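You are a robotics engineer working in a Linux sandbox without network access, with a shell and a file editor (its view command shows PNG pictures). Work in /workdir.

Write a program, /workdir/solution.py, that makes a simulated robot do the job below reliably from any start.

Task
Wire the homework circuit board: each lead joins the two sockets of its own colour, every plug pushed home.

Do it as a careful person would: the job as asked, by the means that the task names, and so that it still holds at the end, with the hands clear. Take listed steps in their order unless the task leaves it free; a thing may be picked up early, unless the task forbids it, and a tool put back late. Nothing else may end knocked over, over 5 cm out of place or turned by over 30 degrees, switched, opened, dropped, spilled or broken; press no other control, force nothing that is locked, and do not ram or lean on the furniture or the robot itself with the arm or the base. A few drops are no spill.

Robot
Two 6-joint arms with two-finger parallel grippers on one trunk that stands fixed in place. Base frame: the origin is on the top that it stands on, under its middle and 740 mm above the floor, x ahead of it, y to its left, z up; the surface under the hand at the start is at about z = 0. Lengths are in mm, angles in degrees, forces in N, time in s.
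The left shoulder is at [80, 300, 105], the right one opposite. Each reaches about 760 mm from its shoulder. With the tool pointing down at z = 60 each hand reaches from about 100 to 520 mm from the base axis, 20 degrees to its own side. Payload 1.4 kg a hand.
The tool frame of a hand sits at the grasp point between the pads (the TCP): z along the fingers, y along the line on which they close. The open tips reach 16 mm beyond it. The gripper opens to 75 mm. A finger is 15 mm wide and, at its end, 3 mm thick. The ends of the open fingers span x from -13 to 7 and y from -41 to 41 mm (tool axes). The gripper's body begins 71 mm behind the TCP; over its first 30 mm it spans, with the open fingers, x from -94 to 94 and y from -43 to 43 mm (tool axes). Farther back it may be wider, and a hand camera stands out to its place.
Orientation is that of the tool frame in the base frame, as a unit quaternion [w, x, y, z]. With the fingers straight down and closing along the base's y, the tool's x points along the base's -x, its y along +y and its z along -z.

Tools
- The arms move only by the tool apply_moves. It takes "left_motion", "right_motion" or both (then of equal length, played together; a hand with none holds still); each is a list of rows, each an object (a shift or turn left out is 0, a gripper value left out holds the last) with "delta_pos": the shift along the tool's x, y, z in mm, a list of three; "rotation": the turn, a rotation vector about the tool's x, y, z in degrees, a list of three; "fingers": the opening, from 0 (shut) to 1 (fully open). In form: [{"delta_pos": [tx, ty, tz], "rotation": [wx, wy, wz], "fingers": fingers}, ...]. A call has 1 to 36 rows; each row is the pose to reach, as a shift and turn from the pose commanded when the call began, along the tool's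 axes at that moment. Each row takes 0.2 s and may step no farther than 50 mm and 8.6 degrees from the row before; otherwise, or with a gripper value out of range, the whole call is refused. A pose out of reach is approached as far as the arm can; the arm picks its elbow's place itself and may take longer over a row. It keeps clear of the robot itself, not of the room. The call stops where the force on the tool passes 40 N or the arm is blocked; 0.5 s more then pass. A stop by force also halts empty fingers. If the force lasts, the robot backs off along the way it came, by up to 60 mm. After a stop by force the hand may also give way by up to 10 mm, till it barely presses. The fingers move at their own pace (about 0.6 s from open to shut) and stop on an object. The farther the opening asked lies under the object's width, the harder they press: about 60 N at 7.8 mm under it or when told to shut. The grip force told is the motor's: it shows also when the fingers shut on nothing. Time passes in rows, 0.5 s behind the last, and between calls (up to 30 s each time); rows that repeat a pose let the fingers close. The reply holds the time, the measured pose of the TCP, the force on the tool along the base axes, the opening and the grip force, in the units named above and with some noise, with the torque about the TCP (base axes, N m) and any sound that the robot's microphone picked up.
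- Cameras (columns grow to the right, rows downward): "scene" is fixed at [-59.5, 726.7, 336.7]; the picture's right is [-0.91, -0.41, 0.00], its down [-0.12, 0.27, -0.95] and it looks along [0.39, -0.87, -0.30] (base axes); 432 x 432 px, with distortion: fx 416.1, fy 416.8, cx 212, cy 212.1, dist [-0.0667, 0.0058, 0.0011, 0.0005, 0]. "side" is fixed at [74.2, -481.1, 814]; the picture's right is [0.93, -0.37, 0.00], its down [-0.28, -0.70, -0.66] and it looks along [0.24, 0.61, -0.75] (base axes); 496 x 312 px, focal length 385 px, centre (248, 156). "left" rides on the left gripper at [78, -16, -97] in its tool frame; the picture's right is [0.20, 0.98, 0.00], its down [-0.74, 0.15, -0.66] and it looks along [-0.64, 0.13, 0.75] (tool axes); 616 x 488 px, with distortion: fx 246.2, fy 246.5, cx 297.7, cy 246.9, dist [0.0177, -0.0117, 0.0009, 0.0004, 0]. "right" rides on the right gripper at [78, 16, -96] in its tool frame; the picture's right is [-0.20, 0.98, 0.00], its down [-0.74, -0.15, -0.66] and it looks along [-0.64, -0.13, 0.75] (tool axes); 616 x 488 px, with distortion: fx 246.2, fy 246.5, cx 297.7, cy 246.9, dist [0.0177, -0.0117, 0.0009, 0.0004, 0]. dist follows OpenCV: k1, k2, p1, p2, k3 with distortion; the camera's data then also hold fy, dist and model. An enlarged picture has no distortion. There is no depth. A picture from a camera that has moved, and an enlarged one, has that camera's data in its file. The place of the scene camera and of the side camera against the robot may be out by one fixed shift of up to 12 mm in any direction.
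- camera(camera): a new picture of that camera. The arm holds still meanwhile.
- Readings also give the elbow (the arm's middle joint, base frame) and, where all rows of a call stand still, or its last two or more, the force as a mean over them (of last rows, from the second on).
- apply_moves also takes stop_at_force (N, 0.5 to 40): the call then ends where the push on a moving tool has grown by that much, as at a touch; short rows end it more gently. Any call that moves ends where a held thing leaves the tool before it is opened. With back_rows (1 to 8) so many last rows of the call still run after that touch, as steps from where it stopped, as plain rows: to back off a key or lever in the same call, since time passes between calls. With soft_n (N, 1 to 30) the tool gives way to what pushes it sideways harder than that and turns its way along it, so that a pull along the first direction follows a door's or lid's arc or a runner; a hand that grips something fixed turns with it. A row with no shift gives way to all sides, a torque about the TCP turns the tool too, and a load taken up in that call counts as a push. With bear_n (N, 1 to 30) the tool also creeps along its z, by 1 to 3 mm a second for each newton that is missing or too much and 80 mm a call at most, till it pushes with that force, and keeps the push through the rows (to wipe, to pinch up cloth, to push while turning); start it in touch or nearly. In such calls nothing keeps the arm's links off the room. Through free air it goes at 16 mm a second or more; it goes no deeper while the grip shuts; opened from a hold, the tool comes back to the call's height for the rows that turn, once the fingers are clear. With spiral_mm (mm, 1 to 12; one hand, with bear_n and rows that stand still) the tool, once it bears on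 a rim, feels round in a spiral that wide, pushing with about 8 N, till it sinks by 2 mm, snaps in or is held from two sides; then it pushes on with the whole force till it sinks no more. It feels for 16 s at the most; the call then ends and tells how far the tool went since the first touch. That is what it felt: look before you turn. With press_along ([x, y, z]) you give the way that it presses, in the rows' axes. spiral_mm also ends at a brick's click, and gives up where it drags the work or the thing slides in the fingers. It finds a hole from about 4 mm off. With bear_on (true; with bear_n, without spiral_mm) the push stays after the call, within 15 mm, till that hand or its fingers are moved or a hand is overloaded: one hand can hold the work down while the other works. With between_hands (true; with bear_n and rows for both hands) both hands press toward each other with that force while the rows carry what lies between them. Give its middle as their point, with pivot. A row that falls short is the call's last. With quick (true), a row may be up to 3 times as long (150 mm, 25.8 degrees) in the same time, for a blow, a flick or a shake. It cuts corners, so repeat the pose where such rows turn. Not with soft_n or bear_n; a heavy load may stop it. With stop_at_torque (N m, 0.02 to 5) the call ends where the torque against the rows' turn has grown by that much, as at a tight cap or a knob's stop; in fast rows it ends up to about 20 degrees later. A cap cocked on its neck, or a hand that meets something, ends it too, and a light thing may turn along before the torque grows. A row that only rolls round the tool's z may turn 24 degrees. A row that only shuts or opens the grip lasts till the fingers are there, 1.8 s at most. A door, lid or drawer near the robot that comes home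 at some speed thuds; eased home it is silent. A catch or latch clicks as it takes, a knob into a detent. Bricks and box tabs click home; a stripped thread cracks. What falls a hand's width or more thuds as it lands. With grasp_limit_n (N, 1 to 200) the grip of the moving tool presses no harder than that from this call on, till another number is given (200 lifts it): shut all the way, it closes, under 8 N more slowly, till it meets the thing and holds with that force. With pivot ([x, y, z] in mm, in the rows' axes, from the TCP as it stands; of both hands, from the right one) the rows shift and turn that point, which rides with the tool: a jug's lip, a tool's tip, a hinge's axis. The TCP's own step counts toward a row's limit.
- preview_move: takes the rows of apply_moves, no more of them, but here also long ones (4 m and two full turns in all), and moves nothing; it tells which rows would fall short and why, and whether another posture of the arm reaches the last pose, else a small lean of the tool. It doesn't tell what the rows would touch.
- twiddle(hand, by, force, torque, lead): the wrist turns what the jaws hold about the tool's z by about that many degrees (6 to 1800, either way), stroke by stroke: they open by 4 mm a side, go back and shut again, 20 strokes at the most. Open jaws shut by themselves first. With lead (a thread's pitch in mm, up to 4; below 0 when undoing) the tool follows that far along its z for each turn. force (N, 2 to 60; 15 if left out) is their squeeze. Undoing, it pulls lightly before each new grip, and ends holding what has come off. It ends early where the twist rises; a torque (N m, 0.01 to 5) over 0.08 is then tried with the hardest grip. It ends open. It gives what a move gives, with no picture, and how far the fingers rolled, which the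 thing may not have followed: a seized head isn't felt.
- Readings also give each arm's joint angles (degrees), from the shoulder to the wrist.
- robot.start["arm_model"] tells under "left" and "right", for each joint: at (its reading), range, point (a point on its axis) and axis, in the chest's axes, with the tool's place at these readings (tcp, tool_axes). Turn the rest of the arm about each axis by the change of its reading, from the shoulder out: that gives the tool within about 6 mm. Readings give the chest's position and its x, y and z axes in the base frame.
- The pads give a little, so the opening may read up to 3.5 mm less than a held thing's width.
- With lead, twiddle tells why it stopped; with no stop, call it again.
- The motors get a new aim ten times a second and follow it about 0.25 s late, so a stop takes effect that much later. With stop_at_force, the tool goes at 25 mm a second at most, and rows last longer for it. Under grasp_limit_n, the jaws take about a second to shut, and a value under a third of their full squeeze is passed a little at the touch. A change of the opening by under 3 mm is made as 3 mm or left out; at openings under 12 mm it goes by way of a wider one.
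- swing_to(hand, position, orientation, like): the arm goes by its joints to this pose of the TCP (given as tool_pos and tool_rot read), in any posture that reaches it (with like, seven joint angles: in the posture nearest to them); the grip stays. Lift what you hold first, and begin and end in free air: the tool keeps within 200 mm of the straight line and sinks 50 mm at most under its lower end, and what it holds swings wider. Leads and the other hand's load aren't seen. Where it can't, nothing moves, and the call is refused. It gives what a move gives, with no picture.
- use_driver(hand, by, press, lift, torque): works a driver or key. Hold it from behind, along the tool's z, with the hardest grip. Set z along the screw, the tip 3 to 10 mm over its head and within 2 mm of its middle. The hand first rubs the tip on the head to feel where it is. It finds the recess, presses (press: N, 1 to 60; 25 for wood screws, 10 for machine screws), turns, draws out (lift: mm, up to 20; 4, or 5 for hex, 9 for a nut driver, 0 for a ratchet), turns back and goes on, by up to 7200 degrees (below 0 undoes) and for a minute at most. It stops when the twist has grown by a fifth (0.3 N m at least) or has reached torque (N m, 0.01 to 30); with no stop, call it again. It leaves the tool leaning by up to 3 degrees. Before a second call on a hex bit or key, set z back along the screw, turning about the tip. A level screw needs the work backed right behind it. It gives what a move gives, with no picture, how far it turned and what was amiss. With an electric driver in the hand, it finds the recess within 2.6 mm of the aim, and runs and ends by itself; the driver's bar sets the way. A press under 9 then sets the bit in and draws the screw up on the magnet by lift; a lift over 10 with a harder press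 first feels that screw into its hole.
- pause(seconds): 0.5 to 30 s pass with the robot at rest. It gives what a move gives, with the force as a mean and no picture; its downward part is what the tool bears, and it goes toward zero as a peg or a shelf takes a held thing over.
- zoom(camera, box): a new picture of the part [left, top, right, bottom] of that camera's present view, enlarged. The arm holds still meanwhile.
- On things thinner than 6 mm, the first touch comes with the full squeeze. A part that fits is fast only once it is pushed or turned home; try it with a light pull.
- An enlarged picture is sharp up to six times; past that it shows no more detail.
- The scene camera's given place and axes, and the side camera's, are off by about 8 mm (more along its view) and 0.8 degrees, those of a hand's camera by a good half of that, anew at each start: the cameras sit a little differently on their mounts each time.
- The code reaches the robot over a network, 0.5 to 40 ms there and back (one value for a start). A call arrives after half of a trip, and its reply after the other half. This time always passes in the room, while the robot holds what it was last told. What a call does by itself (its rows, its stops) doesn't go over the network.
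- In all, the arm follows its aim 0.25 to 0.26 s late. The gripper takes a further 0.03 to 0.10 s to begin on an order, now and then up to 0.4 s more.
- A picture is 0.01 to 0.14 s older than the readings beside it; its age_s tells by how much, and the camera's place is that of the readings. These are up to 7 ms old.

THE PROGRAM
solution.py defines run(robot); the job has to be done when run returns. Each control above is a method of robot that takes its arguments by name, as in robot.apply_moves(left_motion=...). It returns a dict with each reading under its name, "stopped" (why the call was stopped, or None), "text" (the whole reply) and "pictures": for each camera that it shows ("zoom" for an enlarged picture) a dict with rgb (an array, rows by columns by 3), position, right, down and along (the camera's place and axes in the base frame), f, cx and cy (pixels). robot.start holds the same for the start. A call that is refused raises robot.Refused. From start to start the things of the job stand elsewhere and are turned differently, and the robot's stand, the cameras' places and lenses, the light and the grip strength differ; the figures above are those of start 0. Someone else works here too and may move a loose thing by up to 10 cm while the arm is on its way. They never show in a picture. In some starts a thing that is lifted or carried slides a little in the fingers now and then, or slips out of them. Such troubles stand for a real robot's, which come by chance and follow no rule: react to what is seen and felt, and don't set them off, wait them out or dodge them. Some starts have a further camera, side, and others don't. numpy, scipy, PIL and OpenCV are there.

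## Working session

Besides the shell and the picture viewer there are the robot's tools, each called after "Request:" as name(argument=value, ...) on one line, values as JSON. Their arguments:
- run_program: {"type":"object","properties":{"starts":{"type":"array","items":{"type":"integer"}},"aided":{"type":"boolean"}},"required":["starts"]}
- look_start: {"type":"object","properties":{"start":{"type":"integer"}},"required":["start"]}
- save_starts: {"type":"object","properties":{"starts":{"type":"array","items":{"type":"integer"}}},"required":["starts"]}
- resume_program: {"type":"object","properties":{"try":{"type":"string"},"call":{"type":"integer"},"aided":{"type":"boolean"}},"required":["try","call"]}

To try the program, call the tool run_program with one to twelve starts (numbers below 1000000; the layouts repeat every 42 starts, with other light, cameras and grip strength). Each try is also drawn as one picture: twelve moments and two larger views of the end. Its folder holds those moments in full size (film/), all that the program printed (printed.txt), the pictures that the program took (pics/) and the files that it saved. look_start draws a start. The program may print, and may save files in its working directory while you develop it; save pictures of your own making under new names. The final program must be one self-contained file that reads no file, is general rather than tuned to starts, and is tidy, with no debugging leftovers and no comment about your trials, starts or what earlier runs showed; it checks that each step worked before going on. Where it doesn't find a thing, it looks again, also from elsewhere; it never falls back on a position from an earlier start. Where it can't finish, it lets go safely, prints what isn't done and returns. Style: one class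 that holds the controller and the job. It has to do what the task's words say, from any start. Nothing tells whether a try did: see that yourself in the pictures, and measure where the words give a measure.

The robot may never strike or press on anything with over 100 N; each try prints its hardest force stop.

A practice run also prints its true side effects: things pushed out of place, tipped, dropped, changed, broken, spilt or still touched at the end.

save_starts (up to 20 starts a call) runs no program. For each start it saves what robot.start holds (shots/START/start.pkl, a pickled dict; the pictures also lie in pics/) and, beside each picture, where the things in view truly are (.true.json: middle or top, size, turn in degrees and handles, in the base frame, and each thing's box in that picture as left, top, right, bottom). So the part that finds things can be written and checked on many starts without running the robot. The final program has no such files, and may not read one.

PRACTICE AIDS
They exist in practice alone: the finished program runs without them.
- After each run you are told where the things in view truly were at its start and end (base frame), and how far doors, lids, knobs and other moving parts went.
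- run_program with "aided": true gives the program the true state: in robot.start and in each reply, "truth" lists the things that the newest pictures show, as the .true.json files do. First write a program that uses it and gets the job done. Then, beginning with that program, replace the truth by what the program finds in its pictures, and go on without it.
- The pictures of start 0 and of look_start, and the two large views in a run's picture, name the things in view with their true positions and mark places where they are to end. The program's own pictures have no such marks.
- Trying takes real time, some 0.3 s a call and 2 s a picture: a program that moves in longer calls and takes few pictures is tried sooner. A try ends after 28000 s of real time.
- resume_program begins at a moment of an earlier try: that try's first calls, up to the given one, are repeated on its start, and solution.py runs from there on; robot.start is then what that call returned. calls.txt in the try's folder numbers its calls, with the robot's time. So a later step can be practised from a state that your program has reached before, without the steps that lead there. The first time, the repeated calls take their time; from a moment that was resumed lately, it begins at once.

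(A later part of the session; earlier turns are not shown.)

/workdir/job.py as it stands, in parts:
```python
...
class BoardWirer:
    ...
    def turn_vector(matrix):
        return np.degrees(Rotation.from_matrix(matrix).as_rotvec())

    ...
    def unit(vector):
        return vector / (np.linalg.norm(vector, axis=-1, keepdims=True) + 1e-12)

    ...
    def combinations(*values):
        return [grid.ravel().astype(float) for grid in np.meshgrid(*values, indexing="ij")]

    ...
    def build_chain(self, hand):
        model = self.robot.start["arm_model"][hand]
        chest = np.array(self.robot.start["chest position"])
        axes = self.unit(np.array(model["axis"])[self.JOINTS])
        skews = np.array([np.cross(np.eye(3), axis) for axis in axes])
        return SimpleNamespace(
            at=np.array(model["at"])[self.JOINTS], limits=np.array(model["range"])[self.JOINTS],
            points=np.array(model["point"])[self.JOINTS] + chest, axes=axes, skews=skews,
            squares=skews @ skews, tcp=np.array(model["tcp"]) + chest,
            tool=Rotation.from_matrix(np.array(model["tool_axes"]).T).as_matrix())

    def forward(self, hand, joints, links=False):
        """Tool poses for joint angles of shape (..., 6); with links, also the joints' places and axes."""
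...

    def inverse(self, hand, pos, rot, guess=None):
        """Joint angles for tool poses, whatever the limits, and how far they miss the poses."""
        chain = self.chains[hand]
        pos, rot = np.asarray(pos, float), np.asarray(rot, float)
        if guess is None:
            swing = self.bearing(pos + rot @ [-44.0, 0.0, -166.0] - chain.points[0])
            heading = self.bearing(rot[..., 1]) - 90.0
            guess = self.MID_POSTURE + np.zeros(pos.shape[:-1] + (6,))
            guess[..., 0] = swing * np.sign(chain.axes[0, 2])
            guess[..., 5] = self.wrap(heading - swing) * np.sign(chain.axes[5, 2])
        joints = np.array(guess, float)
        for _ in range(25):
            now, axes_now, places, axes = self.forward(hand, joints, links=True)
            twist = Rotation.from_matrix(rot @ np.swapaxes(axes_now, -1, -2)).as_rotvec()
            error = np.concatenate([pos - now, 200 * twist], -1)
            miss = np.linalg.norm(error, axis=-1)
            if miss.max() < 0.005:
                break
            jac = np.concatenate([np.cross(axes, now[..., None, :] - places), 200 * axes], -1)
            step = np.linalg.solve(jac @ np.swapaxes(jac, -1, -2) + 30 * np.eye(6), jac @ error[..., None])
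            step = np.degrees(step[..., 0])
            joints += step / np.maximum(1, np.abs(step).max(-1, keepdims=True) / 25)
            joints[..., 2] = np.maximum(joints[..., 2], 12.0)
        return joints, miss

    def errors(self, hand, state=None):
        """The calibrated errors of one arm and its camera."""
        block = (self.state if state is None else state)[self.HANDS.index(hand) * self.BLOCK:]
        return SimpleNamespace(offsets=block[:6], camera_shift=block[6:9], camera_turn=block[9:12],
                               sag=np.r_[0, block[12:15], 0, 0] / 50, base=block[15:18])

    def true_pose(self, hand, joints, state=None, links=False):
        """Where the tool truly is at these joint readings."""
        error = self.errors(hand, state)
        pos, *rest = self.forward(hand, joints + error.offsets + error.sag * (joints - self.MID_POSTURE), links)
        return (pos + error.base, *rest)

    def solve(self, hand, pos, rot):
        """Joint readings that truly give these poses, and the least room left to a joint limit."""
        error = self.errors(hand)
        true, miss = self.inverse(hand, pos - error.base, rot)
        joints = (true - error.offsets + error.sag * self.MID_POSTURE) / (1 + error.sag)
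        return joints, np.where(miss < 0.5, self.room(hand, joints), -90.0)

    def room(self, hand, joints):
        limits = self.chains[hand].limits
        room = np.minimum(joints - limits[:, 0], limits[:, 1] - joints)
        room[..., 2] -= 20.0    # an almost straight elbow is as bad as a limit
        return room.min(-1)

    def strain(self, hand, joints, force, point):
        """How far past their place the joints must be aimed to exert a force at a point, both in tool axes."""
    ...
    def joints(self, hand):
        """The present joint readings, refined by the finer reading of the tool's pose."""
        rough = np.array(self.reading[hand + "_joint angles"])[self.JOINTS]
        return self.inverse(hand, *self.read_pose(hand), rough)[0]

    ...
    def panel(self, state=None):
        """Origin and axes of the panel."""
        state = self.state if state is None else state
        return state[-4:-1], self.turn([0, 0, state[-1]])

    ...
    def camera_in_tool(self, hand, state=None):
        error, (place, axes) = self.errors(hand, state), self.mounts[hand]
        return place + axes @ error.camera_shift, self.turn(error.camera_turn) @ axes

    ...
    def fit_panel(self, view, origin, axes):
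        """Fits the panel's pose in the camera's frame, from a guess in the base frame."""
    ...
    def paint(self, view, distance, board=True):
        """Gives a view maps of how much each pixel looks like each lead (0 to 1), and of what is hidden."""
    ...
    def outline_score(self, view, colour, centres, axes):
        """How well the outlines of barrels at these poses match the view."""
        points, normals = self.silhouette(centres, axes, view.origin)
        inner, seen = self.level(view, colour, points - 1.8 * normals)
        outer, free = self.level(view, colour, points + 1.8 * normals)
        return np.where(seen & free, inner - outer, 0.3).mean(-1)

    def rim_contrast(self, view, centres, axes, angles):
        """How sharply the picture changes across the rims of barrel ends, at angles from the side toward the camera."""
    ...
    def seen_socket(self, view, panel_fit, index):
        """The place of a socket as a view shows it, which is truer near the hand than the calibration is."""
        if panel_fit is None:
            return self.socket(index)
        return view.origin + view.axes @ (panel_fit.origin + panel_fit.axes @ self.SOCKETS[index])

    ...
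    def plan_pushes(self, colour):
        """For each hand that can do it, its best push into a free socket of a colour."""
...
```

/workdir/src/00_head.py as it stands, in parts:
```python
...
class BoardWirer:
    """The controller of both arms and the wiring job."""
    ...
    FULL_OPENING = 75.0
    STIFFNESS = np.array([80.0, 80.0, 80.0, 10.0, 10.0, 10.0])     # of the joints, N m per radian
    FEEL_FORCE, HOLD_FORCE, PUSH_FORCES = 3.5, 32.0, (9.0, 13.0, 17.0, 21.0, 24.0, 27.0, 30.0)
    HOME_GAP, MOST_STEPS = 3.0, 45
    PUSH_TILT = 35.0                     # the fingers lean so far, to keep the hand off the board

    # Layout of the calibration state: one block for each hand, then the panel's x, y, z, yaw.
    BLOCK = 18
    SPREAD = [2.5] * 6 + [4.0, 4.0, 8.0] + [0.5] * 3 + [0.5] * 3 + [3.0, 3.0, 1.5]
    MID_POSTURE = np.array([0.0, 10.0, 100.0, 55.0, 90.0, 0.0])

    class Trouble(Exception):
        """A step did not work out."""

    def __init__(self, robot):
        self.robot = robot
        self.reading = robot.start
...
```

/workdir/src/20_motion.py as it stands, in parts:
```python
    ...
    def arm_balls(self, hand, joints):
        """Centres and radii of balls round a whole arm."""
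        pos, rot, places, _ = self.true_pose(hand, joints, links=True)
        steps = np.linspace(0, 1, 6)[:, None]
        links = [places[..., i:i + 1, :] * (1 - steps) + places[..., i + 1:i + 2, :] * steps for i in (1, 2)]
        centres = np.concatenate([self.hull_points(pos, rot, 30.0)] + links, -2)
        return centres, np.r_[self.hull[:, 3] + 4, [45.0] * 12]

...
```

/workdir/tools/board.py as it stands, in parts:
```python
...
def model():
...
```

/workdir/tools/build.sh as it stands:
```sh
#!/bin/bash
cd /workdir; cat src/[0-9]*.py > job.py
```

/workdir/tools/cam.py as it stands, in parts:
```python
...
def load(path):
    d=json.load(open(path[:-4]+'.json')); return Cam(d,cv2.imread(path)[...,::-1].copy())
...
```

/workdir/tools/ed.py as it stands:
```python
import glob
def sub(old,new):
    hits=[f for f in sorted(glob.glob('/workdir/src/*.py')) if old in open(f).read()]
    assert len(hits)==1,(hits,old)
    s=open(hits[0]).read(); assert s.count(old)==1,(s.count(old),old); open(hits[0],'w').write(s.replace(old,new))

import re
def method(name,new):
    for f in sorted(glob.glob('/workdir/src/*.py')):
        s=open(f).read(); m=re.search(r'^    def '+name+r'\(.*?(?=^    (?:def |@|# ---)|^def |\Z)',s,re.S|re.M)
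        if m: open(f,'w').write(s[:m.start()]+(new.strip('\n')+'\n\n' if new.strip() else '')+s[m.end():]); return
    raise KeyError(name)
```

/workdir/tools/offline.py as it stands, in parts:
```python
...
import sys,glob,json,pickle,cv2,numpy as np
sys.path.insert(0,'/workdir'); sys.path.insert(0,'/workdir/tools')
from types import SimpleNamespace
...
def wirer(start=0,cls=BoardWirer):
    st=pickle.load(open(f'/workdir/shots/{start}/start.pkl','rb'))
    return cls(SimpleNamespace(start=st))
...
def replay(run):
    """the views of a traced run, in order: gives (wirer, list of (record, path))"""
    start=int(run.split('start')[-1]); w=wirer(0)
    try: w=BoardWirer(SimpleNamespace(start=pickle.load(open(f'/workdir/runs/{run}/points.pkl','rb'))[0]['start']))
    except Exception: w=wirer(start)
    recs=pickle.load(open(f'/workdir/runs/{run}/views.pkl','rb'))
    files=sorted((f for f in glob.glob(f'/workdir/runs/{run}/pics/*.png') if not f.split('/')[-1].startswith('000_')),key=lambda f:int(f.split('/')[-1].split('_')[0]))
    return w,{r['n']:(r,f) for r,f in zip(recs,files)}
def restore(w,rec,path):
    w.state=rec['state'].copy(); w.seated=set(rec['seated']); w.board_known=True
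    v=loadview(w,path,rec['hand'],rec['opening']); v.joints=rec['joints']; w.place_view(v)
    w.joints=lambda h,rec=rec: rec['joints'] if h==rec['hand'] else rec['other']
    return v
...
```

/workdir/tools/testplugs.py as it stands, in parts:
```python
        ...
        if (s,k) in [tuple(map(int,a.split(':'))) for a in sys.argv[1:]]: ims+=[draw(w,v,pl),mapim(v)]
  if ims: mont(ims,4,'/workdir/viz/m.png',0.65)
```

```bash
cd /workdir && cat > /tmp/b.py <<'EOF'
import sys,re; sys.path.insert(0,'/workdir/tools')
from offline import *
from scipy.optimize import least_squares
rows=pickle.load(open('/tmp/rows.pkl','rb'))
rows=[r for r in rows if np.linalg.norm(r['Pc']-r['model'])<80]
mode=sys.argv[1]; cap=float(sys.argv[2]) if len(sys.argv)>2 else 99; tot=0
for run in sorted({r['run'] for r in rows}):
    w=BoardWirer(SimpleNamespace(start=pickle.load(open(f'/workdir/runs/{run}/points.pkl','rb'))[0]['start'])); st=pickle.load(open(f'runs/{run}/views.pkl','rb'))[-1]['state']
    for hi,hand in enumerate(w.HANDS):
        R=[r for r in rows if r['run']==run and r['hand']==hand]; home=w.joints(hand)
        Q=np.array([r['q'] for r in R]); P=np.array([r['Pc'] for r in R]); A=np.array([r['Rc'] for r in R])
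        sp=np.array(w.SPREAD); sp[15:]=30
        place,axes=w.camera_in_tool(hand,st)
        pos,rot,places,ax=w.forward(hand,Q,True)
        J=np.concatenate([np.cross(ax,pos[:,None]-places),ax],-1).transpose(0,2,1)
        def res(x,raw=False):
            off=x[:6]+np.r_[0,x[12:15],0,0]/50*(Q-w.MID_POSTURE)
            shift=w.forward(hand,home)[0]-w.forward(hand,home+x[:6])[0]+x[15:]
            if mode=='const': p,a=w.forward(hand,Q+off); p=p+shift
            else:
                dq=np.degrees(np.linalg.solve(J,np.r_[shift,0,0,0][None,:,None].repeat(len(Q),0))[...,0])
                al=np.minimum(1,cap/(np.abs(dq).max(1) if mode[-1]=='i' else np.linalg.norm(dq,axis=1)))[:,None]
                if mode[0]=='j': p,a=w.forward(hand,Q+off+al*dq)
                else: p,a=w.forward(hand,Q+off); p=p+al*shift
            p=p+a@place; a=a@axes
            e=np.c_[P-p,w.turn_vector(A@a.transpose(0,2,1))]
            return e if raw else np.r_[(e/np.r_[[1.5]*3,[.4]*3]).ravel(),x/sp]
        o=least_squares(res,np.r_[st[hi*18:hi*18+15],0,0,0],loss='cauchy'); x=o.x; e=res(x,True); tot+=o.cost
        if len(sys.argv)<4:
          print(run,hand,len(R),'off',x[:6],'sag',x[12:15],'base',x[15:],'rms',np.median(abs(e),0),'cost %.0f'%o.cost)
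          for r,ei in zip(R,e):
            if np.abs(ei[:3]).max()>5: print('      ',r['n'],r['q'].round(),ei)
        elif run[-1]=='4' and hand=='right': print('   s4 %.0f'%o.cost,end=' ')
print(mode,cap,'total %.0f'%tot)
EOF
python /tmp/b.py const; for m in ji j2 ci c2; do for c in 6 8 10 12 15 20 99; do python /tmp/b.py $m $c q; done; done
```

```text
Traceback (most recent call last):
  File "/tmp/b.py", line 8, in <module>
    w=BoardWirer(SimpleNamespace(start=pickle.load(open(f'/workdir/runs/{run}/points.pkl','rb'))[0]['start'])); st=pickle.load(open(f'runs/{run}/views.pkl','rb'))[-1]['state']
                                                   ~~~~^^^^^^^^^^^^^^^^^^^^^^^^^^^^^^^^^^^^^^^^
FileNotFoundError: [Errno 2] No such file or directory: '/workdir/runs/018_start0/points.pkl'
Traceback (most recent call last):
  File "/tmp/b.py", line 8, in <module>
    w=BoardWirer(SimpleNamespace(start=pickle.load(open(f'/workdir/runs/{run}/points.pkl','rb'))[0]['start'])); st=pickle.load(open(f'runs/{run}/views.pkl','rb'))[-1]['state']
                                                   ~~~~^^^^^^^^^^^^^^^^^^^^^^^^^^^^^^^^^^^^^^^^
FileNotFoundError: [Errno 2] No such file or directory: '/workdir/runs/018_start0/points.pkl'
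Traceback (most recent call last):
  File "/tmp/b.py", line 8, in <module>
    w=BoardWirer(SimpleNamespace(start=pickle.load(open(f'/workdir/runs/{run}/points.pkl','rb'))[0]['start'])); st=pickle.load(open(f'runs/{run}/views.pkl','rb'))[-1]['state']
                                                   ~~~~^^^^^^^^^^^^^^^^^^^^^^^^^^^^^^^^^^^^^^^^
FileNotFoundError: [Errno 2] No such file or directory: '/workdir/runs/018_start0/points.pkl'
Traceback (most recent call last):
  File "/tmp/b.py", line 8, in <module>
    w=BoardWirer(SimpleNamespace(start=pickle.load(open(f'/workdir/runs/{run}/points.pkl','rb'))[0]['start'])); st=pickle.load(open(f'runs/{run}/views.pkl','rb'))[-1]['state']
                                                   ~~~~^^^^^^^^^^^^^^^^^^^^^^^^^^^^^^^^^^^^^^^^
FileNotFoundError: [Errno 2] No such file or directory: '/workdir/runs/018_start0/points.pkl'
Traceback (most recent call last):
  File "/tmp/b.py", line 8, in <module>
    w=BoardWirer(SimpleNamespace(start=pickle.load(open(f'/workdir/runs/{run}/points.pkl','rb'))[0]['start'])); st=pickle.load(open(f'runs/{run}/views.pkl','rb'))[-1]['state']
                                                   ~~~~^^^^^^^^^^^^^^^^^^^^^^^^^^^^^^^^^^^^^^^^
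FileNotFoundError: [Errno 2] No such file or directory: '/workdir/runs/018_start0/points.pkl'
Traceback (most recent call last):
  File "/tmp/b.py", line 8, in <module>
    w=BoardWirer(SimpleNamespace(start=pickle.load(open(f'/workdir/runs/{run}/points.pkl','rb'))[0]['start'])); st=pickle.load(open(f'runs/{run}/views.pkl','rb'))[-1]['state']
                                                   ~~~~^^^^^^^^^^^^^^^^^^^^^^^^^^^^^^^^^^^^^^^^
FileNotFoundError: [Errno 2] No such file or directory: '/workdir/runs/018_start0/points.pkl'
Traceback (most recent call last):
  File "/tmp/b.py", line 8, in <module>
    w=BoardWirer(SimpleNamespace(start=pickle.load(open(f'/workdir/runs/{run}/points.pkl','rb'))[0]['start'])); st=pickle.load(open(f'runs/{run}/views.pkl','rb'))[-1]['state']
                                                   ~~~~^^^^^^^^^^^^^^^^^^^^^^^^^^^^^^^^^^^^^^^^
FileNotFoundError: [Errno 2] No such file or directory: '/workdir/runs/018_start0/points.pkl'
Traceback (most recent call last):
  File "/tmp/b.py", line 8, in <module>
    w=BoardWirer(SimpleNamespace(start=pickle.load(open(f'/workdir/runs/{run}/points.pkl','rb'))[0]['start'])); st=pickle.load(open(f'runs/{run}/views.pkl','rb'))[-1]['state']
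                                                   ~~~~^^^^^^^^^^^^^^^^^^^^^^^^^^^^^^^^^^^^^^^^
FileNotFoundError: [Errno 2] No such file or directory: '/workdir/runs/018_start0/points.pkl'
Traceback (most recent call last):
  File "/tmp/b.py", line 8, in <module>
    w=BoardWirer(SimpleNamespace(start=pickle.load(open(f'/workdir/runs/{run}/points.pkl','rb'))[0]['start'])); st=pickle.load(open(f'runs/{run}/views.pkl','rb'))[-1]['state']
                                                   ~~~~^^^^^^^^^^^^^^^^^^^^^^^^^^^^^^^^^^^^^^^^
FileNotFoundError: [Errno 2] No such file or directory: '/workdir/runs/018_start0/points.pkl'
Traceback (most recent call last):
  File "/tmp/b.py", line 8, in <module>
    w=BoardWirer(SimpleNamespace(start=pickle.load(open(f'/workdir/runs/{run}/points.pkl','rb'))[0]['start'])); st=pickle.load(open(f'runs/{run}/views.pkl','rb'))[-1]['state']
                                                   ~~~~^^^^^^^^^^^^^^^^^^^^^^^^^^^^^^^^^^^^^^^^
FileNotFoundError: [Errno 2] No such file or directory: '/workdir/runs/018_start0/points.pkl'
Traceback (most recent call last):
  File "/tmp/b.py", line 8, in <module>
    w=BoardWirer(SimpleNamespace(start=pickle.load(open(f'/workdir/runs/{run}/points.pkl','rb'))[0]['start'])); st=pickle.load(open(f'runs/{run}/views.pkl','rb'))[-1]['state']
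                                                   ~~~~^^^^^^^^^^^^^^^^^^^^^^^^^^^^^^^^^^^^^^^^
FileNotFoundError: [Errno 2] No such file or directory: '/workdir/runs/018_start0/points.pkl'
Traceback (most recent call last):
  File "/tmp/b.py", line 8, in <module>
    w=BoardWirer(SimpleNamespace(start=pickle.load(open(f'/workdir/runs/{run}/points.pkl','rb'))[0]['start'])); st=pickle.load(open(f'runs/{run}/views.pkl','rb'))[-1]['state']
                                                   ~~~~^^^^^^^^^^^^^^^^^^^^^^^^^^^^^^^^^^^^^^^^
FileNotFoundError: [Errno 2] No such file or directory: '/workdir/runs/018_start0/points.pkl'
Traceback (most recent call last):
  File "/tmp/b.py", line 8, in <module>
    w=BoardWirer(SimpleNamespace(start=pickle.load(open(f'/workdir/runs/{run}/points.pkl','rb'))[0]['start'])); st=pickle.load(open(f'runs/{run}/views.pkl','rb'))[-1]['state']
                                                   ~~~~^^^^^^^^^^^^^^^^^^^^^^^^^^^^^^^^^^^^^^^^
FileNotFoundError: [Errno 2] No such file or directory: '/workdir/runs/018_start0/points.pkl'
Traceback (most recent call last):
  File "/tmp/b.py", line 8, in <module>
    w=BoardWirer(SimpleNamespace(start=pickle.load(open(f'/workdir/runs/{run}/points.pkl','rb'))[0]['start'])); st=pickle.load(open(f'runs/{run}/views.pkl','rb'))[-1]['state']
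                                                   ~~~~^^^^^^^^^^^^^^^^^^^^^^^^^^^^^^^^^^^^^^^^
FileNotFoundError: [Errno 2] No such file or directory: '/workdir/runs/018_start0/points.pkl'
Traceback (most recent call last):
  File "/tmp/b.py", line 8, in <module>
    w=BoardWirer(SimpleNamespace(start=pickle.load(open(f'/workdir/runs/{run}/points.pkl','rb'))[0]['start'])); st=pickle.load(open(f'runs/{run}/views.pkl','rb'))[-1]['state']
                                                   ~~~~^^^^^^^^^^^^^^^^^^^^^^^^^^^^^^^^^^^^^^^^
FileNotFoundError: [Errno 2] No such file or directory: '/workdir/runs/018_start0/points.pkl'
Traceback (most recent call last):
  File "/tmp/b.py", line 8, in <module>
    w=BoardWirer(SimpleNamespace(start=pickle.load(open(f'/workdir/runs/{run}/points.pkl','rb'))[0]['start'])); st=pickle.load(open(f'runs/{run}/views.pkl','rb'))[-1]['state']
                                                   ~~~~^^^^^^^^^^^^^^^^^^^^^^^^^^^^^^^^^^^^^^^^
FileNotFoundError: [Errno 2] No such file or directory: '/workdir/runs/018_start0/points.pkl'
Traceback (most recent call last):
  File "/tmp/b.py", line 8, in <module>
    w=BoardWirer(SimpleNamespace(start=pickle.load(open(f'/workdir/runs/{run}/points.pkl','rb'))[0]['start'])); st=pickle.load(open(f'runs/{run}/views.pkl','rb'))[-1]['state']
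                                                   ~~~~^^^^^^^^^^^^^^^^^^^^^^^^^^^^^^^^^^^^^^^^
FileNotFoundError: [Errno 2] No such file or directory: '/workdir/runs/018_start0/points.pkl'
Traceback (most recent call last):
  File "/tmp/b.py", line 8, in <module>
    w=BoardWirer(SimpleNamespace(start=pickle.load(open(f'/workdir/runs/{run}/points.pkl','rb'))[0]['start'])); st=pickle.load(open(f'runs/{run}/views.pkl','rb'))[-1]['state']
                                                   ~~~~^^^^^^^^^^^^^^^^^^^^^^^^^^^^^^^^^^^^^^^^
FileNotFoundError: [Errno 2] No such file or directory: '/workdir/runs/018_start0/points.pkl'
Traceback (most recent call last):
  File "/tmp/b.py", line 8, in <module>
    w=BoardWirer(SimpleNamespace(start=pickle.load(open(f'/workdir/runs/{run}/points.pkl','rb'))[0]['start'])); st=pickle.load(open(f'runs/{run}/views.pkl','rb'))[-1]['state']
                                                   ~~~~^^^^^^^^^^^^^^^^^^^^^^^^^^^^^^^^^^^^^^^^
FileNotFoundError: [Errno 2] No such file or directory: '/workdir/runs/018_start0/points.pkl'
Traceback (most recent call last):
  File "/tmp/b.py", line 8, in <module>
    w=BoardWirer(SimpleNamespace(start=pickle.load(open(f'/workdir/runs/{run}/points.pkl','rb'))[0]['start'])); st=pickle.load(open(f'runs/{run}/views.pkl','rb'))[-1]['state']
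                                                   ~~~~^^^^^^^^^^^^^^^^^^^^^^^^^^^^^^^^^^^^^^^^
FileNotFoundError: [Errno 2] No such file or directory: '/workdir/runs/018_start0/points.pkl'
Traceback (most recent call last):
  File "/tmp/b.py", line 8, in <module>
    w=BoardWirer(SimpleNamespace(start=pickle.load(open(f'/workdir/runs/{run}/points.pkl','rb'))[0]['start'])); st=pickle.load(open(f'runs/{run}/views.pkl','rb'))[-1]['state']
                                                   ~~~~^^^^^^^^^^^^^^^^^^^^^^^^^^^^^^^^^^^^^^^^
FileNotFoundError: [Errno 2] No such file or directory: '/workdir/runs/018_start0/points.pkl'
Traceback (most recent call last):
  File "/tmp/b.py", line 8, in <module>
    w=BoardWirer(SimpleNamespace(start=pickle.load(open(f'/workdir/runs/{run}/points.pkl','rb'))[0]['start'])); st=pickle.load(open(f'runs/{run}/views.pkl','rb'))[-1]['state']
                                                   ~~~~^^^^^^^^^^^^^^^^^^^^^^^^^^^^^^^^^^^^^^^^
FileNotFoundError: [Errno 2] No such file or directory: '/workdir/runs/018_start0/points.pkl'
Traceback (most recent call last):
  File "/tmp/b.py", line 8, in <module>
    w=BoardWirer(SimpleNamespace(start=pickle.load(open(f'/workdir/runs/{run}/points.pkl','rb'))[0]['start'])); st=pickle.load(open(f'runs/{run}/views.pkl','rb'))[-1]['state']
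                                                   ~~~~^^^^^^^^^^^^^^^^^^^^^^^^^^^^^^^^^^^^^^^^
FileNotFoundError: [Errno 2] No such file or directory: '/workdir/runs/018_start0/points.pkl'
Traceback (most recent call last):
  File "/tmp/b.py", line 8, in <module>
    w=BoardWirer(SimpleNamespace(start=pickle.load(open(f'/workdir/runs/{run}/points.pkl','rb'))[0]['start'])); st=pickle.load(open(f'runs/{run}/views.pkl','rb'))[-1]['state']
                                                   ~~~~^^^^^^^^^^^^^^^^^^^^^^^^^^^^^^^^^^^^^^^^
FileNotFoundError: [Errno 2] No such file or directory: '/workdir/runs/018_start0/points.pkl'
Traceback (most recent call last):
  File "/tmp/b.py", line 8, in <module>
    w=BoardWirer(SimpleNamespace(start=pickle.load(open(f'/workdir/runs/{run}/points.pkl','rb'))[0]['start'])); st=pickle.load(open(f'runs/{run}/views.pkl','rb'))[-1]['state']
                                                   ~~~~^^^^^^^^^^^^^^^^^^^^^^^^^^^^^^^^^^^^^^^^
FileNotFoundError: [Errno 2] No such file or directory: '/workdir/runs/018_start0/points.pkl'
Traceback (most recent call last):
  File "/tmp/b.py", line 8, in <module>
    w=BoardWirer(SimpleNamespace(start=pickle.load(open(f'/workdir/runs/{run}/points.pkl','rb'))[0]['start'])); st=pickle.load(open(f'runs/{run}/views.pkl','rb'))[-1]['state']
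                                                   ~~~~^^^^^^^^^^^^^^^^^^^^^^^^^^^^^^^^^^^^^^^^
FileNotFoundError: [Errno 2] No such file or directory: '/workdir/runs/018_start0/points.pkl'
Traceback (most recent call last):
  File "/tmp/b.py", line 8, in <module>
    w=BoardWirer(SimpleNamespace(start=pickle.load(open(f'/workdir/runs/{run}/points.pkl','rb'))[0]['start'])); st=pickle.load(open(f'runs/{run}/views.pkl','rb'))[-1]['state']
                                                   ~~~~^^^^^^^^^^^^^^^^^^^^^^^^^^^^^^^^^^^^^^^^
FileNotFoundError: [Errno 2] No such file or directory: '/workdir/runs/018_start0/points.pkl'
Traceback (most recent call last):
  File "/tmp/b.py", line 8, in <module>
    w=BoardWirer(SimpleNamespace(start=pickle.load(open(f'/workdir/runs/{run}/points.pkl','rb'))[0]['start'])); st=pickle.load(open(f'runs/{run}/views.pkl','rb'))[-1]['state']
                                                   ~~~~^^^^^^^^^^^^^^^^^^^^^^^^^^^^^^^^^^^^^^^^
FileNotFoundError: [Errno 2] No such file or directory: '/workdir/runs/018_start0/points.pkl'
Traceback (most recent call last):
  File "/tmp/b.py", line 8, in <module>
    w=BoardWirer(SimpleNamespace(start=pickle.load(open(f'/workdir/runs/{run}/points.pkl','rb'))[0]['start'])); st=pickle.load(open(f'runs/{run}/views.pkl','rb'))[-1]['state']
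                                                   ~~~~^^^^^^^^^^^^^^^^^^^^^^^^^^^^^^^^^^^^^^^^
FileNotFoundError: [Errno 2] No such file or directory: '/workdir/runs/018_start0/points.pkl'
```

```bash
cd /workdir && sed -i "s|w=BoardWirer(SimpleNamespace(start=pickle.load(open(f'/workdir/runs/{run}/points.pkl','rb'))\[0\]\['start'\]));|w=replay(run)[0];|" /tmp/b.py && python /tmp/b.py const 2>&1 | tail -40
```

```text
018_start0 left 35 off [0.4 0.4 0.6 2.4 1.  0.9] sag [0.1 0.1 0.2] base [-1.8 -0.4  2.6] rms [1.1 0.9 1.  0.1 0.3 0.1] cost 57
       22 [ 48. -22. 105.  68. 112.  34.] [ 4.5  4.6 10.7 -0.2  1.7 -0.1]
       24 [ 45.  25.  68.  76. 104.  61.] [ 3.2  1.3  5.2 -0.   1.3 -0.3]
       141 [ 35. -16. 112.  78.  92.  47.] [ 2.3 -6.4  8.1  0.1  0.8  0.8]
       193 [ 35. -16. 112.  79.  92.  47.] [ 4.6 -3.  10.2 -0.1  1.2  0.4]
018_start0 right 22 off [ 0.9  2.9  0.1 -4.9  4.6  1.6] sag [-0.7 -0.2  0.1] base [ 1.1 -2.9 -1.4] rms [1.1 0.7 1.1 0.2 0.3 0.3] cost 47
       7 [ 45. -25. 107.  65. 104.  20.] [ 3.5  3.1 26.3  0.   3.4 -1.3]
       9 [ 57.  46.  43.  83. 102.  54.] [ 6.4  1.4 10.3 -0.4  2.  -1. ]
       17 [ 50.  29.  77.  52. 106.  36.] [ 1.7  0.3  5.5 -0.   1.  -0.7]
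019_start1 left 37 off [-0.   1.6  0.3 -1.5 -1.4 -0.4] sag [-0.1  0.8  0.8] base [ 0.1  1.9 -0.7] rms [1.  1.2 1.  0.1 0.3 0.2] cost 59
       261 [  4.  -8. 107.  78.  91. -11.] [ 2.1 -4.1  5.1  0.4  0.2  0.2]
019_start1 right 14 off [-0.  -0.2  0.4 -2.8 -0.7  2. ] sag [ 0.2 -0.1 -0.3] base [-2.7  2.4 -0.4] rms [0.5 0.7 0.5 0.  0.1 0.1] cost 11
019_start2 left 40 off [ 0.1  0.2  0.4 -2.6  1.   1.6] sag [ 0.1 -0.1 -0.1] base [-2.5 -0.9 -1.3] rms [0.5 0.6 0.7 0.2 0.1 0.1] cost 33
019_start2 right 25 off [ 0.6  2.8  0.8 -1.9  1.4  4.1] sag [0.1 0.  0.3] base [ 3.4 -5.5 -1.7] rms [0.8 0.8 1.4 0.1 0.5 0.3] cost 49
       7 [ 44. -25. 107.  65. 104.  20.] [-0.1  0.8 14.3 -0.4  2.8 -1. ]
       9 [ 66.  40.  51.  81. 106.  64.] [ 5.6 -0.6  7.4 -0.1  1.4 -0.7]
       17 [ 65.  32.  69.  60. 115.  51.] [ 3.8 -0.9  5.6 -0.1  1.3 -0.5]
019_start3 left 41 off [-0.7  0.6 -0.   2.6 -3.5  0.3] sag [ 0.2  0.1 -0. ] base [0.2 0.6 1.1] rms [0.3 0.6 0.7 0.1 0.1 0.1] cost 24
019_start3 right 18 off [-0.4  0.2  0.4 -3.4  0.7 -3.2] sag [ 0.4  0.1 -0.2] base [-4.6  0.3 -0.3] rms [0.9 0.3 0.4 0.1 0.1 0.2] cost 11
019_start4 left 35 off [ 0.1  0.2 -0.1 -2.2  0.3 -2.1] sag [ 0.2  0.2 -0.1] base [-2.   0.3 -0.5] rms [0.4 0.4 0.7 0.1 0.1 0.1] cost 18
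019_start4 right 36 off [-0.7  1.3 -0.2 -6.2 -0.8 -0.8] sag [ 0.2 -0.2 -0.1] base [-4.8 -4.8 -2.1] rms [1.7 0.6 0.5 0.1 0.1 0.3] cost 53
       52 [56. 59. 26. 80. 93. 52.] [22.7 -0.9 -1.  -0.1  0.2 -0.8]
       55 [58. 51. 40. 73. 93. 53.] [ 7.8 -1.2  0.6 -0.1  0.  -0.1]
       58 [57. 53. 37. 74. 94. 53.] [12.7 -0.7 -0.1 -0.1  0.  -0.4]
       103 [56. 56. 33. 76. 93. 52.] [17.2 -1.1 -0.3 -0.2  0.1 -0.6]
       106 [58. 53. 38. 74. 93. 53.] [11.6 -0.9  0.  -0.1  0.1 -0.3]
       153 [56. 56. 31. 77. 94. 52.] [18.9 -1.1 -0.7 -0.1  0.2 -0.7]
       156 [58. 52. 39. 73. 94. 52.] [ 9.6 -1.1  0.3 -0.1  0.1 -0.2]
       315 [ 60.  58.  35.  57. 108.  49.] [10.5 -0.3 -0.   0.1  0.1 -0.1]
       352 [ 60.  58.  35.  57. 108.  49.] [ 9.4  0.3 -0.8  0.1  0.  -0.2]
       387 [ 60.  56.  38.  55. 108.  49.] [ 6.   0.9  0.   0.   0.1 -0.1]
019_start5 left 49 off [ 1.  -0.1  0.3 -0.7  1.6  2.2] sag [ 0.3  0.1 -0.1] base [0.5 0.6 0. ] rms [0.5 0.5 0.4 0.1 0.1 0.1] cost 26
019_start5 right 18 off [ 0.4  0.2 -0.1 -3.4  1.5 -4.3] sag [ 0.  -0.2 -0.3] base [-4.5  0.8 -0.2] rms [0.4 0.4 0.5 0.1 0.1 0.1] cost 11
019_start6 left 33 off [ 0.7  0.2 -0.4 -2.   1.   3.3] sag [ 0.3  0.3 -0.1] base [-0.4  0.7  0.5] rms [0.5 0.3 0.5 0.1 0.1 0.1] cost 13
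019_start6 right 19 off [-0.4  1.6  0.8 -1.5 -0.5 -2.8] sag [ 0.1  0.  -0.1] base [-2.7 -1.5 -3.2] rms [0.9 0.6 0.5 0.1 0.1 0.4] cost 21
const 99 total 432
```

```bash
cd /workdir && for m in ji j2 ci c2; do for c in 6 8 10 13 17 25; do python /tmp/b.py $m $c q 2>&1 | tail -1; done; done
```

```text
   s4 42 ji 6.0 total 426
   s4 38 ji 8.0 total 420
   s4 39 ji 10.0 total 420
   s4 55 ji 13.0 total 436
   s4 55 ji 17.0 total 437
   s4 56 ji 25.0 total 437
   s4 50 j2 6.0 total 442
   s4 44 j2 8.0 total 427
   s4 40 j2 10.0 total 422
   s4 40 j2 13.0 total 421
   s4 54 j2 17.0 total 436
   s4 56 j2 25.0 total 437
   s4 42 ci 6.0 total 420
   s4 36 ci 8.0 total 413
   s4 35 ci 10.0 total 412
   s4 39 ci 13.0 total 418
   s4 52 ci 17.0 total 431
   s4 53 ci 25.0 total 431
   s4 50 c2 6.0 total 436
   s4 44 c2 8.0 total 421
   s4 39 c2 10.0 total 415
   s4 35 c2 13.0 total 413
   s4 41 c2 17.0 total 420
   s4 53 c2 25.0 total 431
```

```bash
cd /workdir && python /tmp/b.py ci 9 2>&1 | grep -A12 "start4 right"; python /tmp/b.py c2 12 2>&1 | grep -A12 "start4 right"
```

```text
019_start4 right 36 off [-0.7  0.6 -0.2 -5.6 -0.8 -0.8] sag [-0.  -0.5 -0.3] base [-6.8 -2.3 -2.6] rms [1.  0.7 0.7 0.1 0.1 0.2] cost 35
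019_start5 left 49 off [ 1.  -0.1  0.3 -0.7  1.6  2.2] sag [ 0.3  0.1 -0.1] base [0.5 0.6 0. ] rms [0.5 0.5 0.4 0.1 0.1 0.1] cost 26
019_start5 right 18 off [ 0.4  0.2 -0.1 -3.4  1.5 -4.3] sag [ 0.  -0.2 -0.3] base [-4.5  0.8 -0.2] rms [0.4 0.4 0.5 0.1 0.1 0.1] cost 11
019_start6 left 33 off [ 0.7  0.2 -0.4 -2.   1.   3.3] sag [ 0.3  0.3 -0.1] base [-0.4  0.7  0.5] rms [0.5 0.3 0.5 0.1 0.1 0.1] cost 13
019_start6 right 19 off [-0.4  1.6  0.8 -1.5 -0.5 -2.8] sag [ 0.1  0.  -0.1] base [-2.7 -1.5 -3.2] rms [0.9 0.6 0.5 0.1 0.1 0.4] cost 21
ci 9.0 total 412
019_start4 right 36 off [-0.7  0.8 -0.4 -5.5 -0.8 -0.8] sag [-0.1 -0.5 -0.3] base [-6.7 -2.9 -2.6] rms [1.  0.7 0.7 0.1 0.1 0.3] cost 35
019_start5 left 49 off [ 1.  -0.1  0.3 -0.7  1.6  2.2] sag [ 0.3  0.1 -0.1] base [0.5 0.6 0. ] rms [0.5 0.5 0.4 0.1 0.1 0.1] cost 26
019_start5 right 18 off [ 0.4  0.2 -0.1 -3.4  1.5 -4.3] sag [ 0.  -0.2 -0.3] base [-4.5  0.8 -0.2] rms [0.4 0.4 0.5 0.1 0.1 0.1] cost 11
019_start6 left 33 off [ 0.7  0.2 -0.4 -2.   1.   3.3] sag [ 0.3  0.3 -0.1] base [-0.4  0.7  0.5] rms [0.5 0.3 0.5 0.1 0.1 0.1] cost 13
019_start6 right 19 off [-0.4  1.6  0.8 -1.5 -0.5 -2.8] sag [ 0.1  0.  -0.1] base [-2.7 -1.5 -3.2] rms [0.9 0.6 0.5 0.1 0.1 0.4] cost 21
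c2 12.0 total 412
```

```bash
cd /workdir && python - <<'EOF'
import sys; sys.path.insert(0,'tools')
from ed import *
sub('''        skews = np.array([np.cross(np.eye(3), axis) for axis in axes])
        return SimpleNamespace(
            at=np.array(model["at"])[self.JOINTS], limits=np.array(model["range"])[self.JOINTS],
            points=np.array(model["point"])[self.JOINTS] + chest, axes=axes, skews=skews,
            squares=skews @ skews, tcp=np.array(model["tcp"]) + chest,
            tool=Rotation.from_matrix(np.array(model["tool_axes"]).T).as_matrix())
''','''        skews = np.array([np.cross(np.eye(3), axis) for axis in axes])
        points, tcp = np.array(model["point"])[self.JOINTS] + chest, np.array(model["tcp"]) + chest
        return SimpleNamespace(
            at=np.array(model["at"])[self.JOINTS], limits=np.array(model["range"])[self.JOINTS], points=points,
            axes=axes, skews=skews, squares=skews @ skews, tcp=tcp, levers=np.cross(axes, tcp - points),
            tool=Rotation.from_matrix(np.array(model["tool_axes"]).T).as_matrix())
''')
method('errors','''
    def errors(self, hand, state=None):
        """The calibrated errors of one arm and its camera. In the start posture the TCP is read about right."""
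        block = (self.state if state is None else state)[self.HANDS.index(hand) * self.BLOCK:]
        return SimpleNamespace(offsets=block[:6], camera_shift=block[6:9], camera_turn=block[9:12],
                               sag=np.r_[0, block[12:15], 0, 0] / 50,
                               shift=block[15:18] - np.radians(block[:6]) @ self.chains[hand].levers)

    def faded(self, hand, joints, shift):
        """What is left of an arm's error of place at these postures: it fades where the arm is stretched."""
        pos, _, places, axes = self.forward(hand, joints, links=True)
        jac = np.concatenate([np.cross(axes, pos[..., None, :] - places), 200 * axes], -1)
        turns = np.linalg.solve(jac @ np.swapaxes(jac, -1, -2) + np.eye(6), jac[..., :3] @ shift[:, None])
        return shift / np.maximum(np.degrees(np.abs(turns).max(-2)) / 9.0, 1.0)
''')
method('true_pose','''
    def true_pose(self, hand, joints, state=None, links=False):
        """Where the tool truly is at these joint readings."""
        error = self.errors(hand, state)
        pos, *rest = self.forward(hand, joints + error.offsets + error.sag * (joints - self.MID_POSTURE), links)
        return (pos + self.faded(hand, joints, error.shift), *rest)
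''')
method('solve','''
    def solve(self, hand, pos, rot):
        """Joint readings that truly give these poses, and the least room left to a joint limit."""
        error, true = self.errors(hand), None
        shift = error.shift
        for _ in range(5):
            true, miss = self.inverse(hand, pos - shift, rot, true)
            joints = (true - error.offsets + error.sag * self.MID_POSTURE) / (1 + error.sag)
            change = self.faded(hand, joints, error.shift) - shift
            shift = shift + 0.8 * change
            if np.abs(change).max() < 0.2:
                break
        return joints, np.where(miss < 0.5, self.room(hand, joints), -90.0)
''')
sub("[0.5] * 3 + [0.5] * 3 + [3.0, 3.0, 1.5]","[0.5] * 3 + [0.5] * 3 + [3.5, 3.0, 2.0]")
EOF
tools/build.sh; cat > /tmp/c.py <<'EOF'
import sys,re,time; sys.path.insert(0,'/workdir/tools')
from offline import *
w=wirer(0); w.state[18:24]=[-.7,.6,-.2,-5.6,-.8,-.8]; w.state[33:36]=[-6,-2,-2]; w.state[:6]=[0,0,0,5,0,0]; w.state[-4:]=[400,160,44,11]; w.board_known=True
for h in w.HANDS:
  for q in ([56,59,26,80,93,52],[56,53,37,74,94,53],[50,30,70,60,100,50],[10,59,24,80,93,10]):
    q=np.array(q,float); P,R=w.true_pose(h,q); print(h,w.faded(h,q,w.errors(h).shift),w.solve(h,P,R))
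t=time.time(); w.plan_pushes('red'); print(time.time()-t)
EOF
python /tmp/c.py; grep -h CHECK runs/019_start[145]/trace.txt | awk '$6>2.4 || $6<-2.9'
```

```text
left [10.3 -0.1 -2.1] (array([56.3, 57.7, 28.4, 78.9, 93. , 52.3]), array(6.4))
left [19.8 -0.1 -4. ] (array([56. , 52.9, 37.2, 73.9, 94. , 53. ]), array(14.1))
left [20.9 -0.1 -4.2] (array([ 50.,  30.,  70.,  60., 100.,  50.]), array(28.))
left [ 4.6 -0.  -0.9] (array([10.1, 56.3, 29. , 77.7, 93. , 10.1]), array(7.))
right [-10.4   0.1   1.9] (array([56. , 59.1, 25.9, 80.1, 93. , 52. ]), array(3.9))
right [-19.9   0.2   3.6] (array([56., 53., 37., 74., 94., 53.]), array(14.))
right [-30.4   0.3   5.5] (array([ 50.,  30.,  70.,  60., 100.,  50.]), array(28.))
right [-4.5  0.   0.8] (array([10. , 59.1, 23.8, 80.1, 93. , 10. ]), array(1.8))
3.6033780574798584
[501 816s] CHECK 7 gap 6.5 fit 164 rim 18 true gap 1.2 board [421.7 128.9] -15.0
[550 893s] CHECK 7 gap 2.5 fit 167 rim 18 true gap 0.7 board [430.1 124.4] -12.0
[309 492s] CHECK 2 gap 3.6 fit 202 rim 19 true gap -0.6 board [396.9 160.5] 11.0
[346 570s] CHECK 2 gap 3.2 fit 206 rim 18 true gap 0.3 board [397.9 160.5] 11.0
[381 642s] CHECK 2 gap 5.6 fit 202 rim 20 true gap 0.3 board [397.9 160.5] 11.0
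[416 716s] CHECK 2 gap 6.2 fit 213 rim 19 true gap 0.3 board [397.9 160.5] 11.0
[485 799s] CHECK 4 gap 6.6 fit 196 rim 20 true gap 0.0 board [400. 154.] 0.0
[490 802s] CHECK 7 gap -3.2 fit 190 rim 20 true gap 0.0 board [400. 154.] 0.0
[526 871s] CHECK 4 gap -3.2 fit 144 rim 20 true gap 0.3 board [407.  154.7] -2.0
[540 879s] CHECK 7 gap -4.0 fit 193 rim 20 true gap 0.0 board [407.  154.7] -2.0
```

```bash
cd /workdir && python - <<'EOF'
import sys; sys.path.insert(0,'tools')
from ed import *
sub('''        joints = np.array(guess, float)
        for _ in range(25):''','''        joints = np.array(guess, float)
        for _ in range(rounds):''')
sub("def inverse(self, hand, pos, rot, guess=None):","def inverse(self, hand, pos, rot, guess=None, rounds=20):")
sub("self.inverse(hand, pos - shift, rot, true)","self.inverse(hand, pos - shift, rot, true, 20 if true is None else 3)")
EOF
tools/build.sh; python /tmp/c.py | tail -3
cat > /tmp/so.py <<'EOF'
import sys,re; sys.path.insert(0,'/workdir/tools')
from offline import *
import job_old
cases=[('019_start1',501,7),('019_start1',550,7),('019_start4',309,2),('019_start4',416,2),('019_start5',485,4),('019_start5',540,7)]
ims=[]
for run,n,i in cases:
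    w,V=replay(run); ims.append(cv2.imread(V[n][1]))
cv2.imwrite('/workdir/viz/m.png',np.vstack([np.hstack([cv2.resize(x,(616,488)) for x in ims[:3]]),np.hstack([cv2.resize(x,(616,488)) for x in ims[3:]])])); print(ims[0].shape)
EOF
sed -i '/import job_old/d' /tmp/so.py; python /tmp/so.py
```

```text
right [-30.4   0.3   5.5] (array([ 50.,  30.,  70.,  60., 100.,  50.]), array(28.))
right [-4.5  0.   0.8] (array([10.1, 71. , 12.2, 95.3, 93. , 10.1]), array(-90.))
2.019045114517212
(488, 616, 3)
```

View /workdir/viz/m.png

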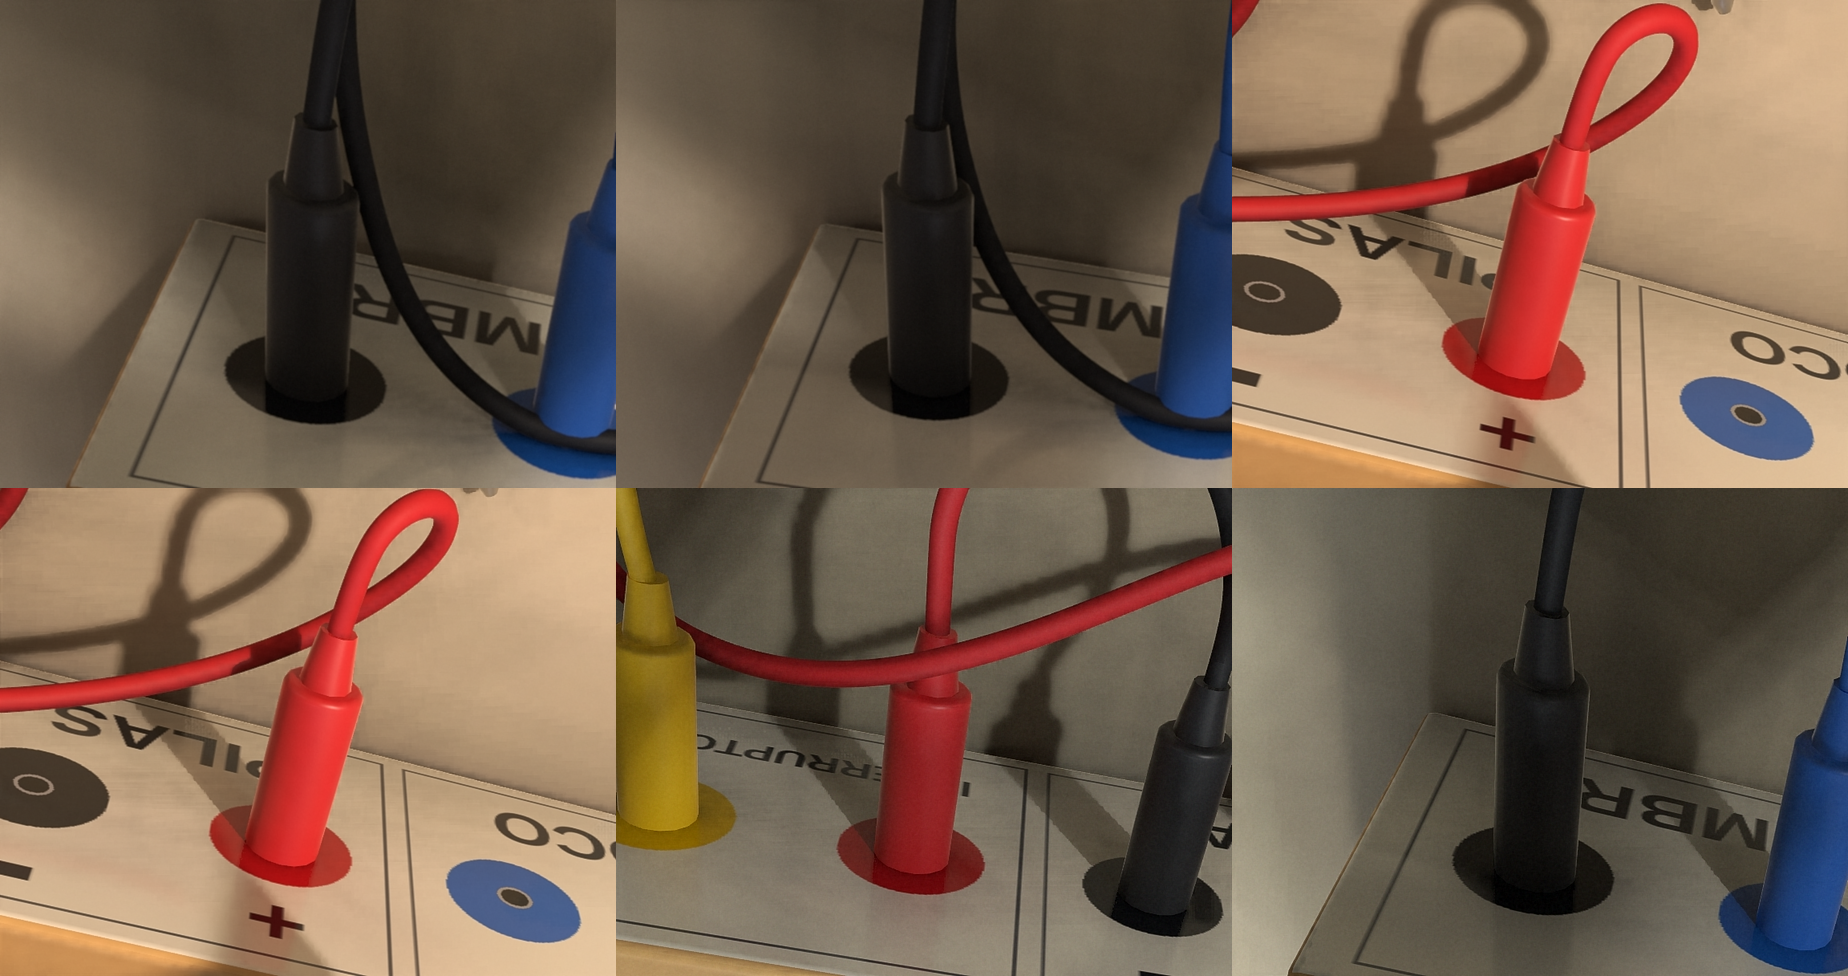

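```bash
cd /workdir && cat > /tmp/so_data.py <<'EOF'
import sys,re; sys.path.insert(0,'/workdir/tools')
from offline import *
data=[]
for run in sys.argv[1:]:
    w,V=replay(run); ns=sorted(V)
    for l in open(f'runs/{run}/trace.txt'):
        m=re.search(r'^\[(\d+).*CHECK (\d) gap (\S+).*true gap (\S+)',l)
        if not m: continue
        n=int(m[1]); wide=max(k for k in ns if k<n and 'zoom' not in V[k][1])
        v=restore(w,V[n][0],V[wide][1]); fit=w.fit_panel(v,*w.panel())
        z=restore(w,*V[n])
        data.append(dict(run=run,n=n,i=int(m[2]),old=m[3],true=float(m[4]),fit=fit,rec=V[n][0],wide=V[wide][1],zoom=V[n][1]))
pickle.dump(data,open('/tmp/so.pkl','wb')); print(len(data))
EOF
python /tmp/so_data.py 018_start0 019_start{1,2,3,4,5,6}
cat > /tmp/so.py <<'EOF'
import sys,re; sys.path.insert(0,'/workdir/tools')
from offline import *
data=pickle.load(open('/tmp/so.pkl','rb')); W={}; out=[]
for d in data:
    w=W.get(d['run']) or W.setdefault(d['run'],replay(d['run'])[0])
    v=restore(w,d['rec'],d['wide']); z=restore(w,d['rec'],d['zoom']); fit=d['fit']; i=d['i']
    so=w.seen_socket(v,fit,i); axes=v.axes@fit.axes; w.paint(z,np.linalg.norm(so-20*axes[:,0]-z.origin),False)
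    gap,across,yaw=w.combinations(np.arange(-8,14,0.25),(-1,-.5,0,.5,1),(-4,-2,0,2,4))
    axis=w.unit(axes[:,0]+np.radians(yaw)[:,None]*axes[:,1]); centre=so-(gap+w.FRONT)[:,None]*axis+across[:,None]*axes[:,1]
    o=w.outline_score(z,w.SOCKET_COLOURS[i],centre,axis)
    fr=w.rim_contrast(z,centre+w.FRONT*axis,axis,np.arange(-60,61,10))
    re_=w.rim_contrast(z,centre+w.REAR*axis,axis,np.arange(-130,131,10))
    r=[]
    for sc in (o,o+fr,o+re_,o+fr+re_,o+fr+2*re_):
        b=sc.argmax(); r.append(gap[b])
    m=sc[b]-sc[np.abs(gap-gap[b])>2].max()
    out.append(np.array(r)-d['true'])
    if abs(r[-1]-d['true'])>1.6 or m<0.1: print(d['run'],d['n'],i,'true',d['true'],'old',d['old'],r,'o %.2f fr %.2f re %.2f margin %.2f'%(o[b],fr[b],re_[b],m),across[b],yaw[b])
out=np.array(out); print(out.mean(0),out.std(0),out.min(0),out.max(0))
EOF
python /tmp/so.py
```

```text
95Traceback (most recent call last):
  File "/tmp/so.py", line 7, in <module>
    so=w.seen_socket(v,fit,i); axes=v.axes@fit.axes; w.paint(z,np.linalg.norm(so-20*axes[:,0]-z.origin),False)
                                           ^^^^^^^^
AttributeError: 'NoneType' object has no attribute 'axes'
```

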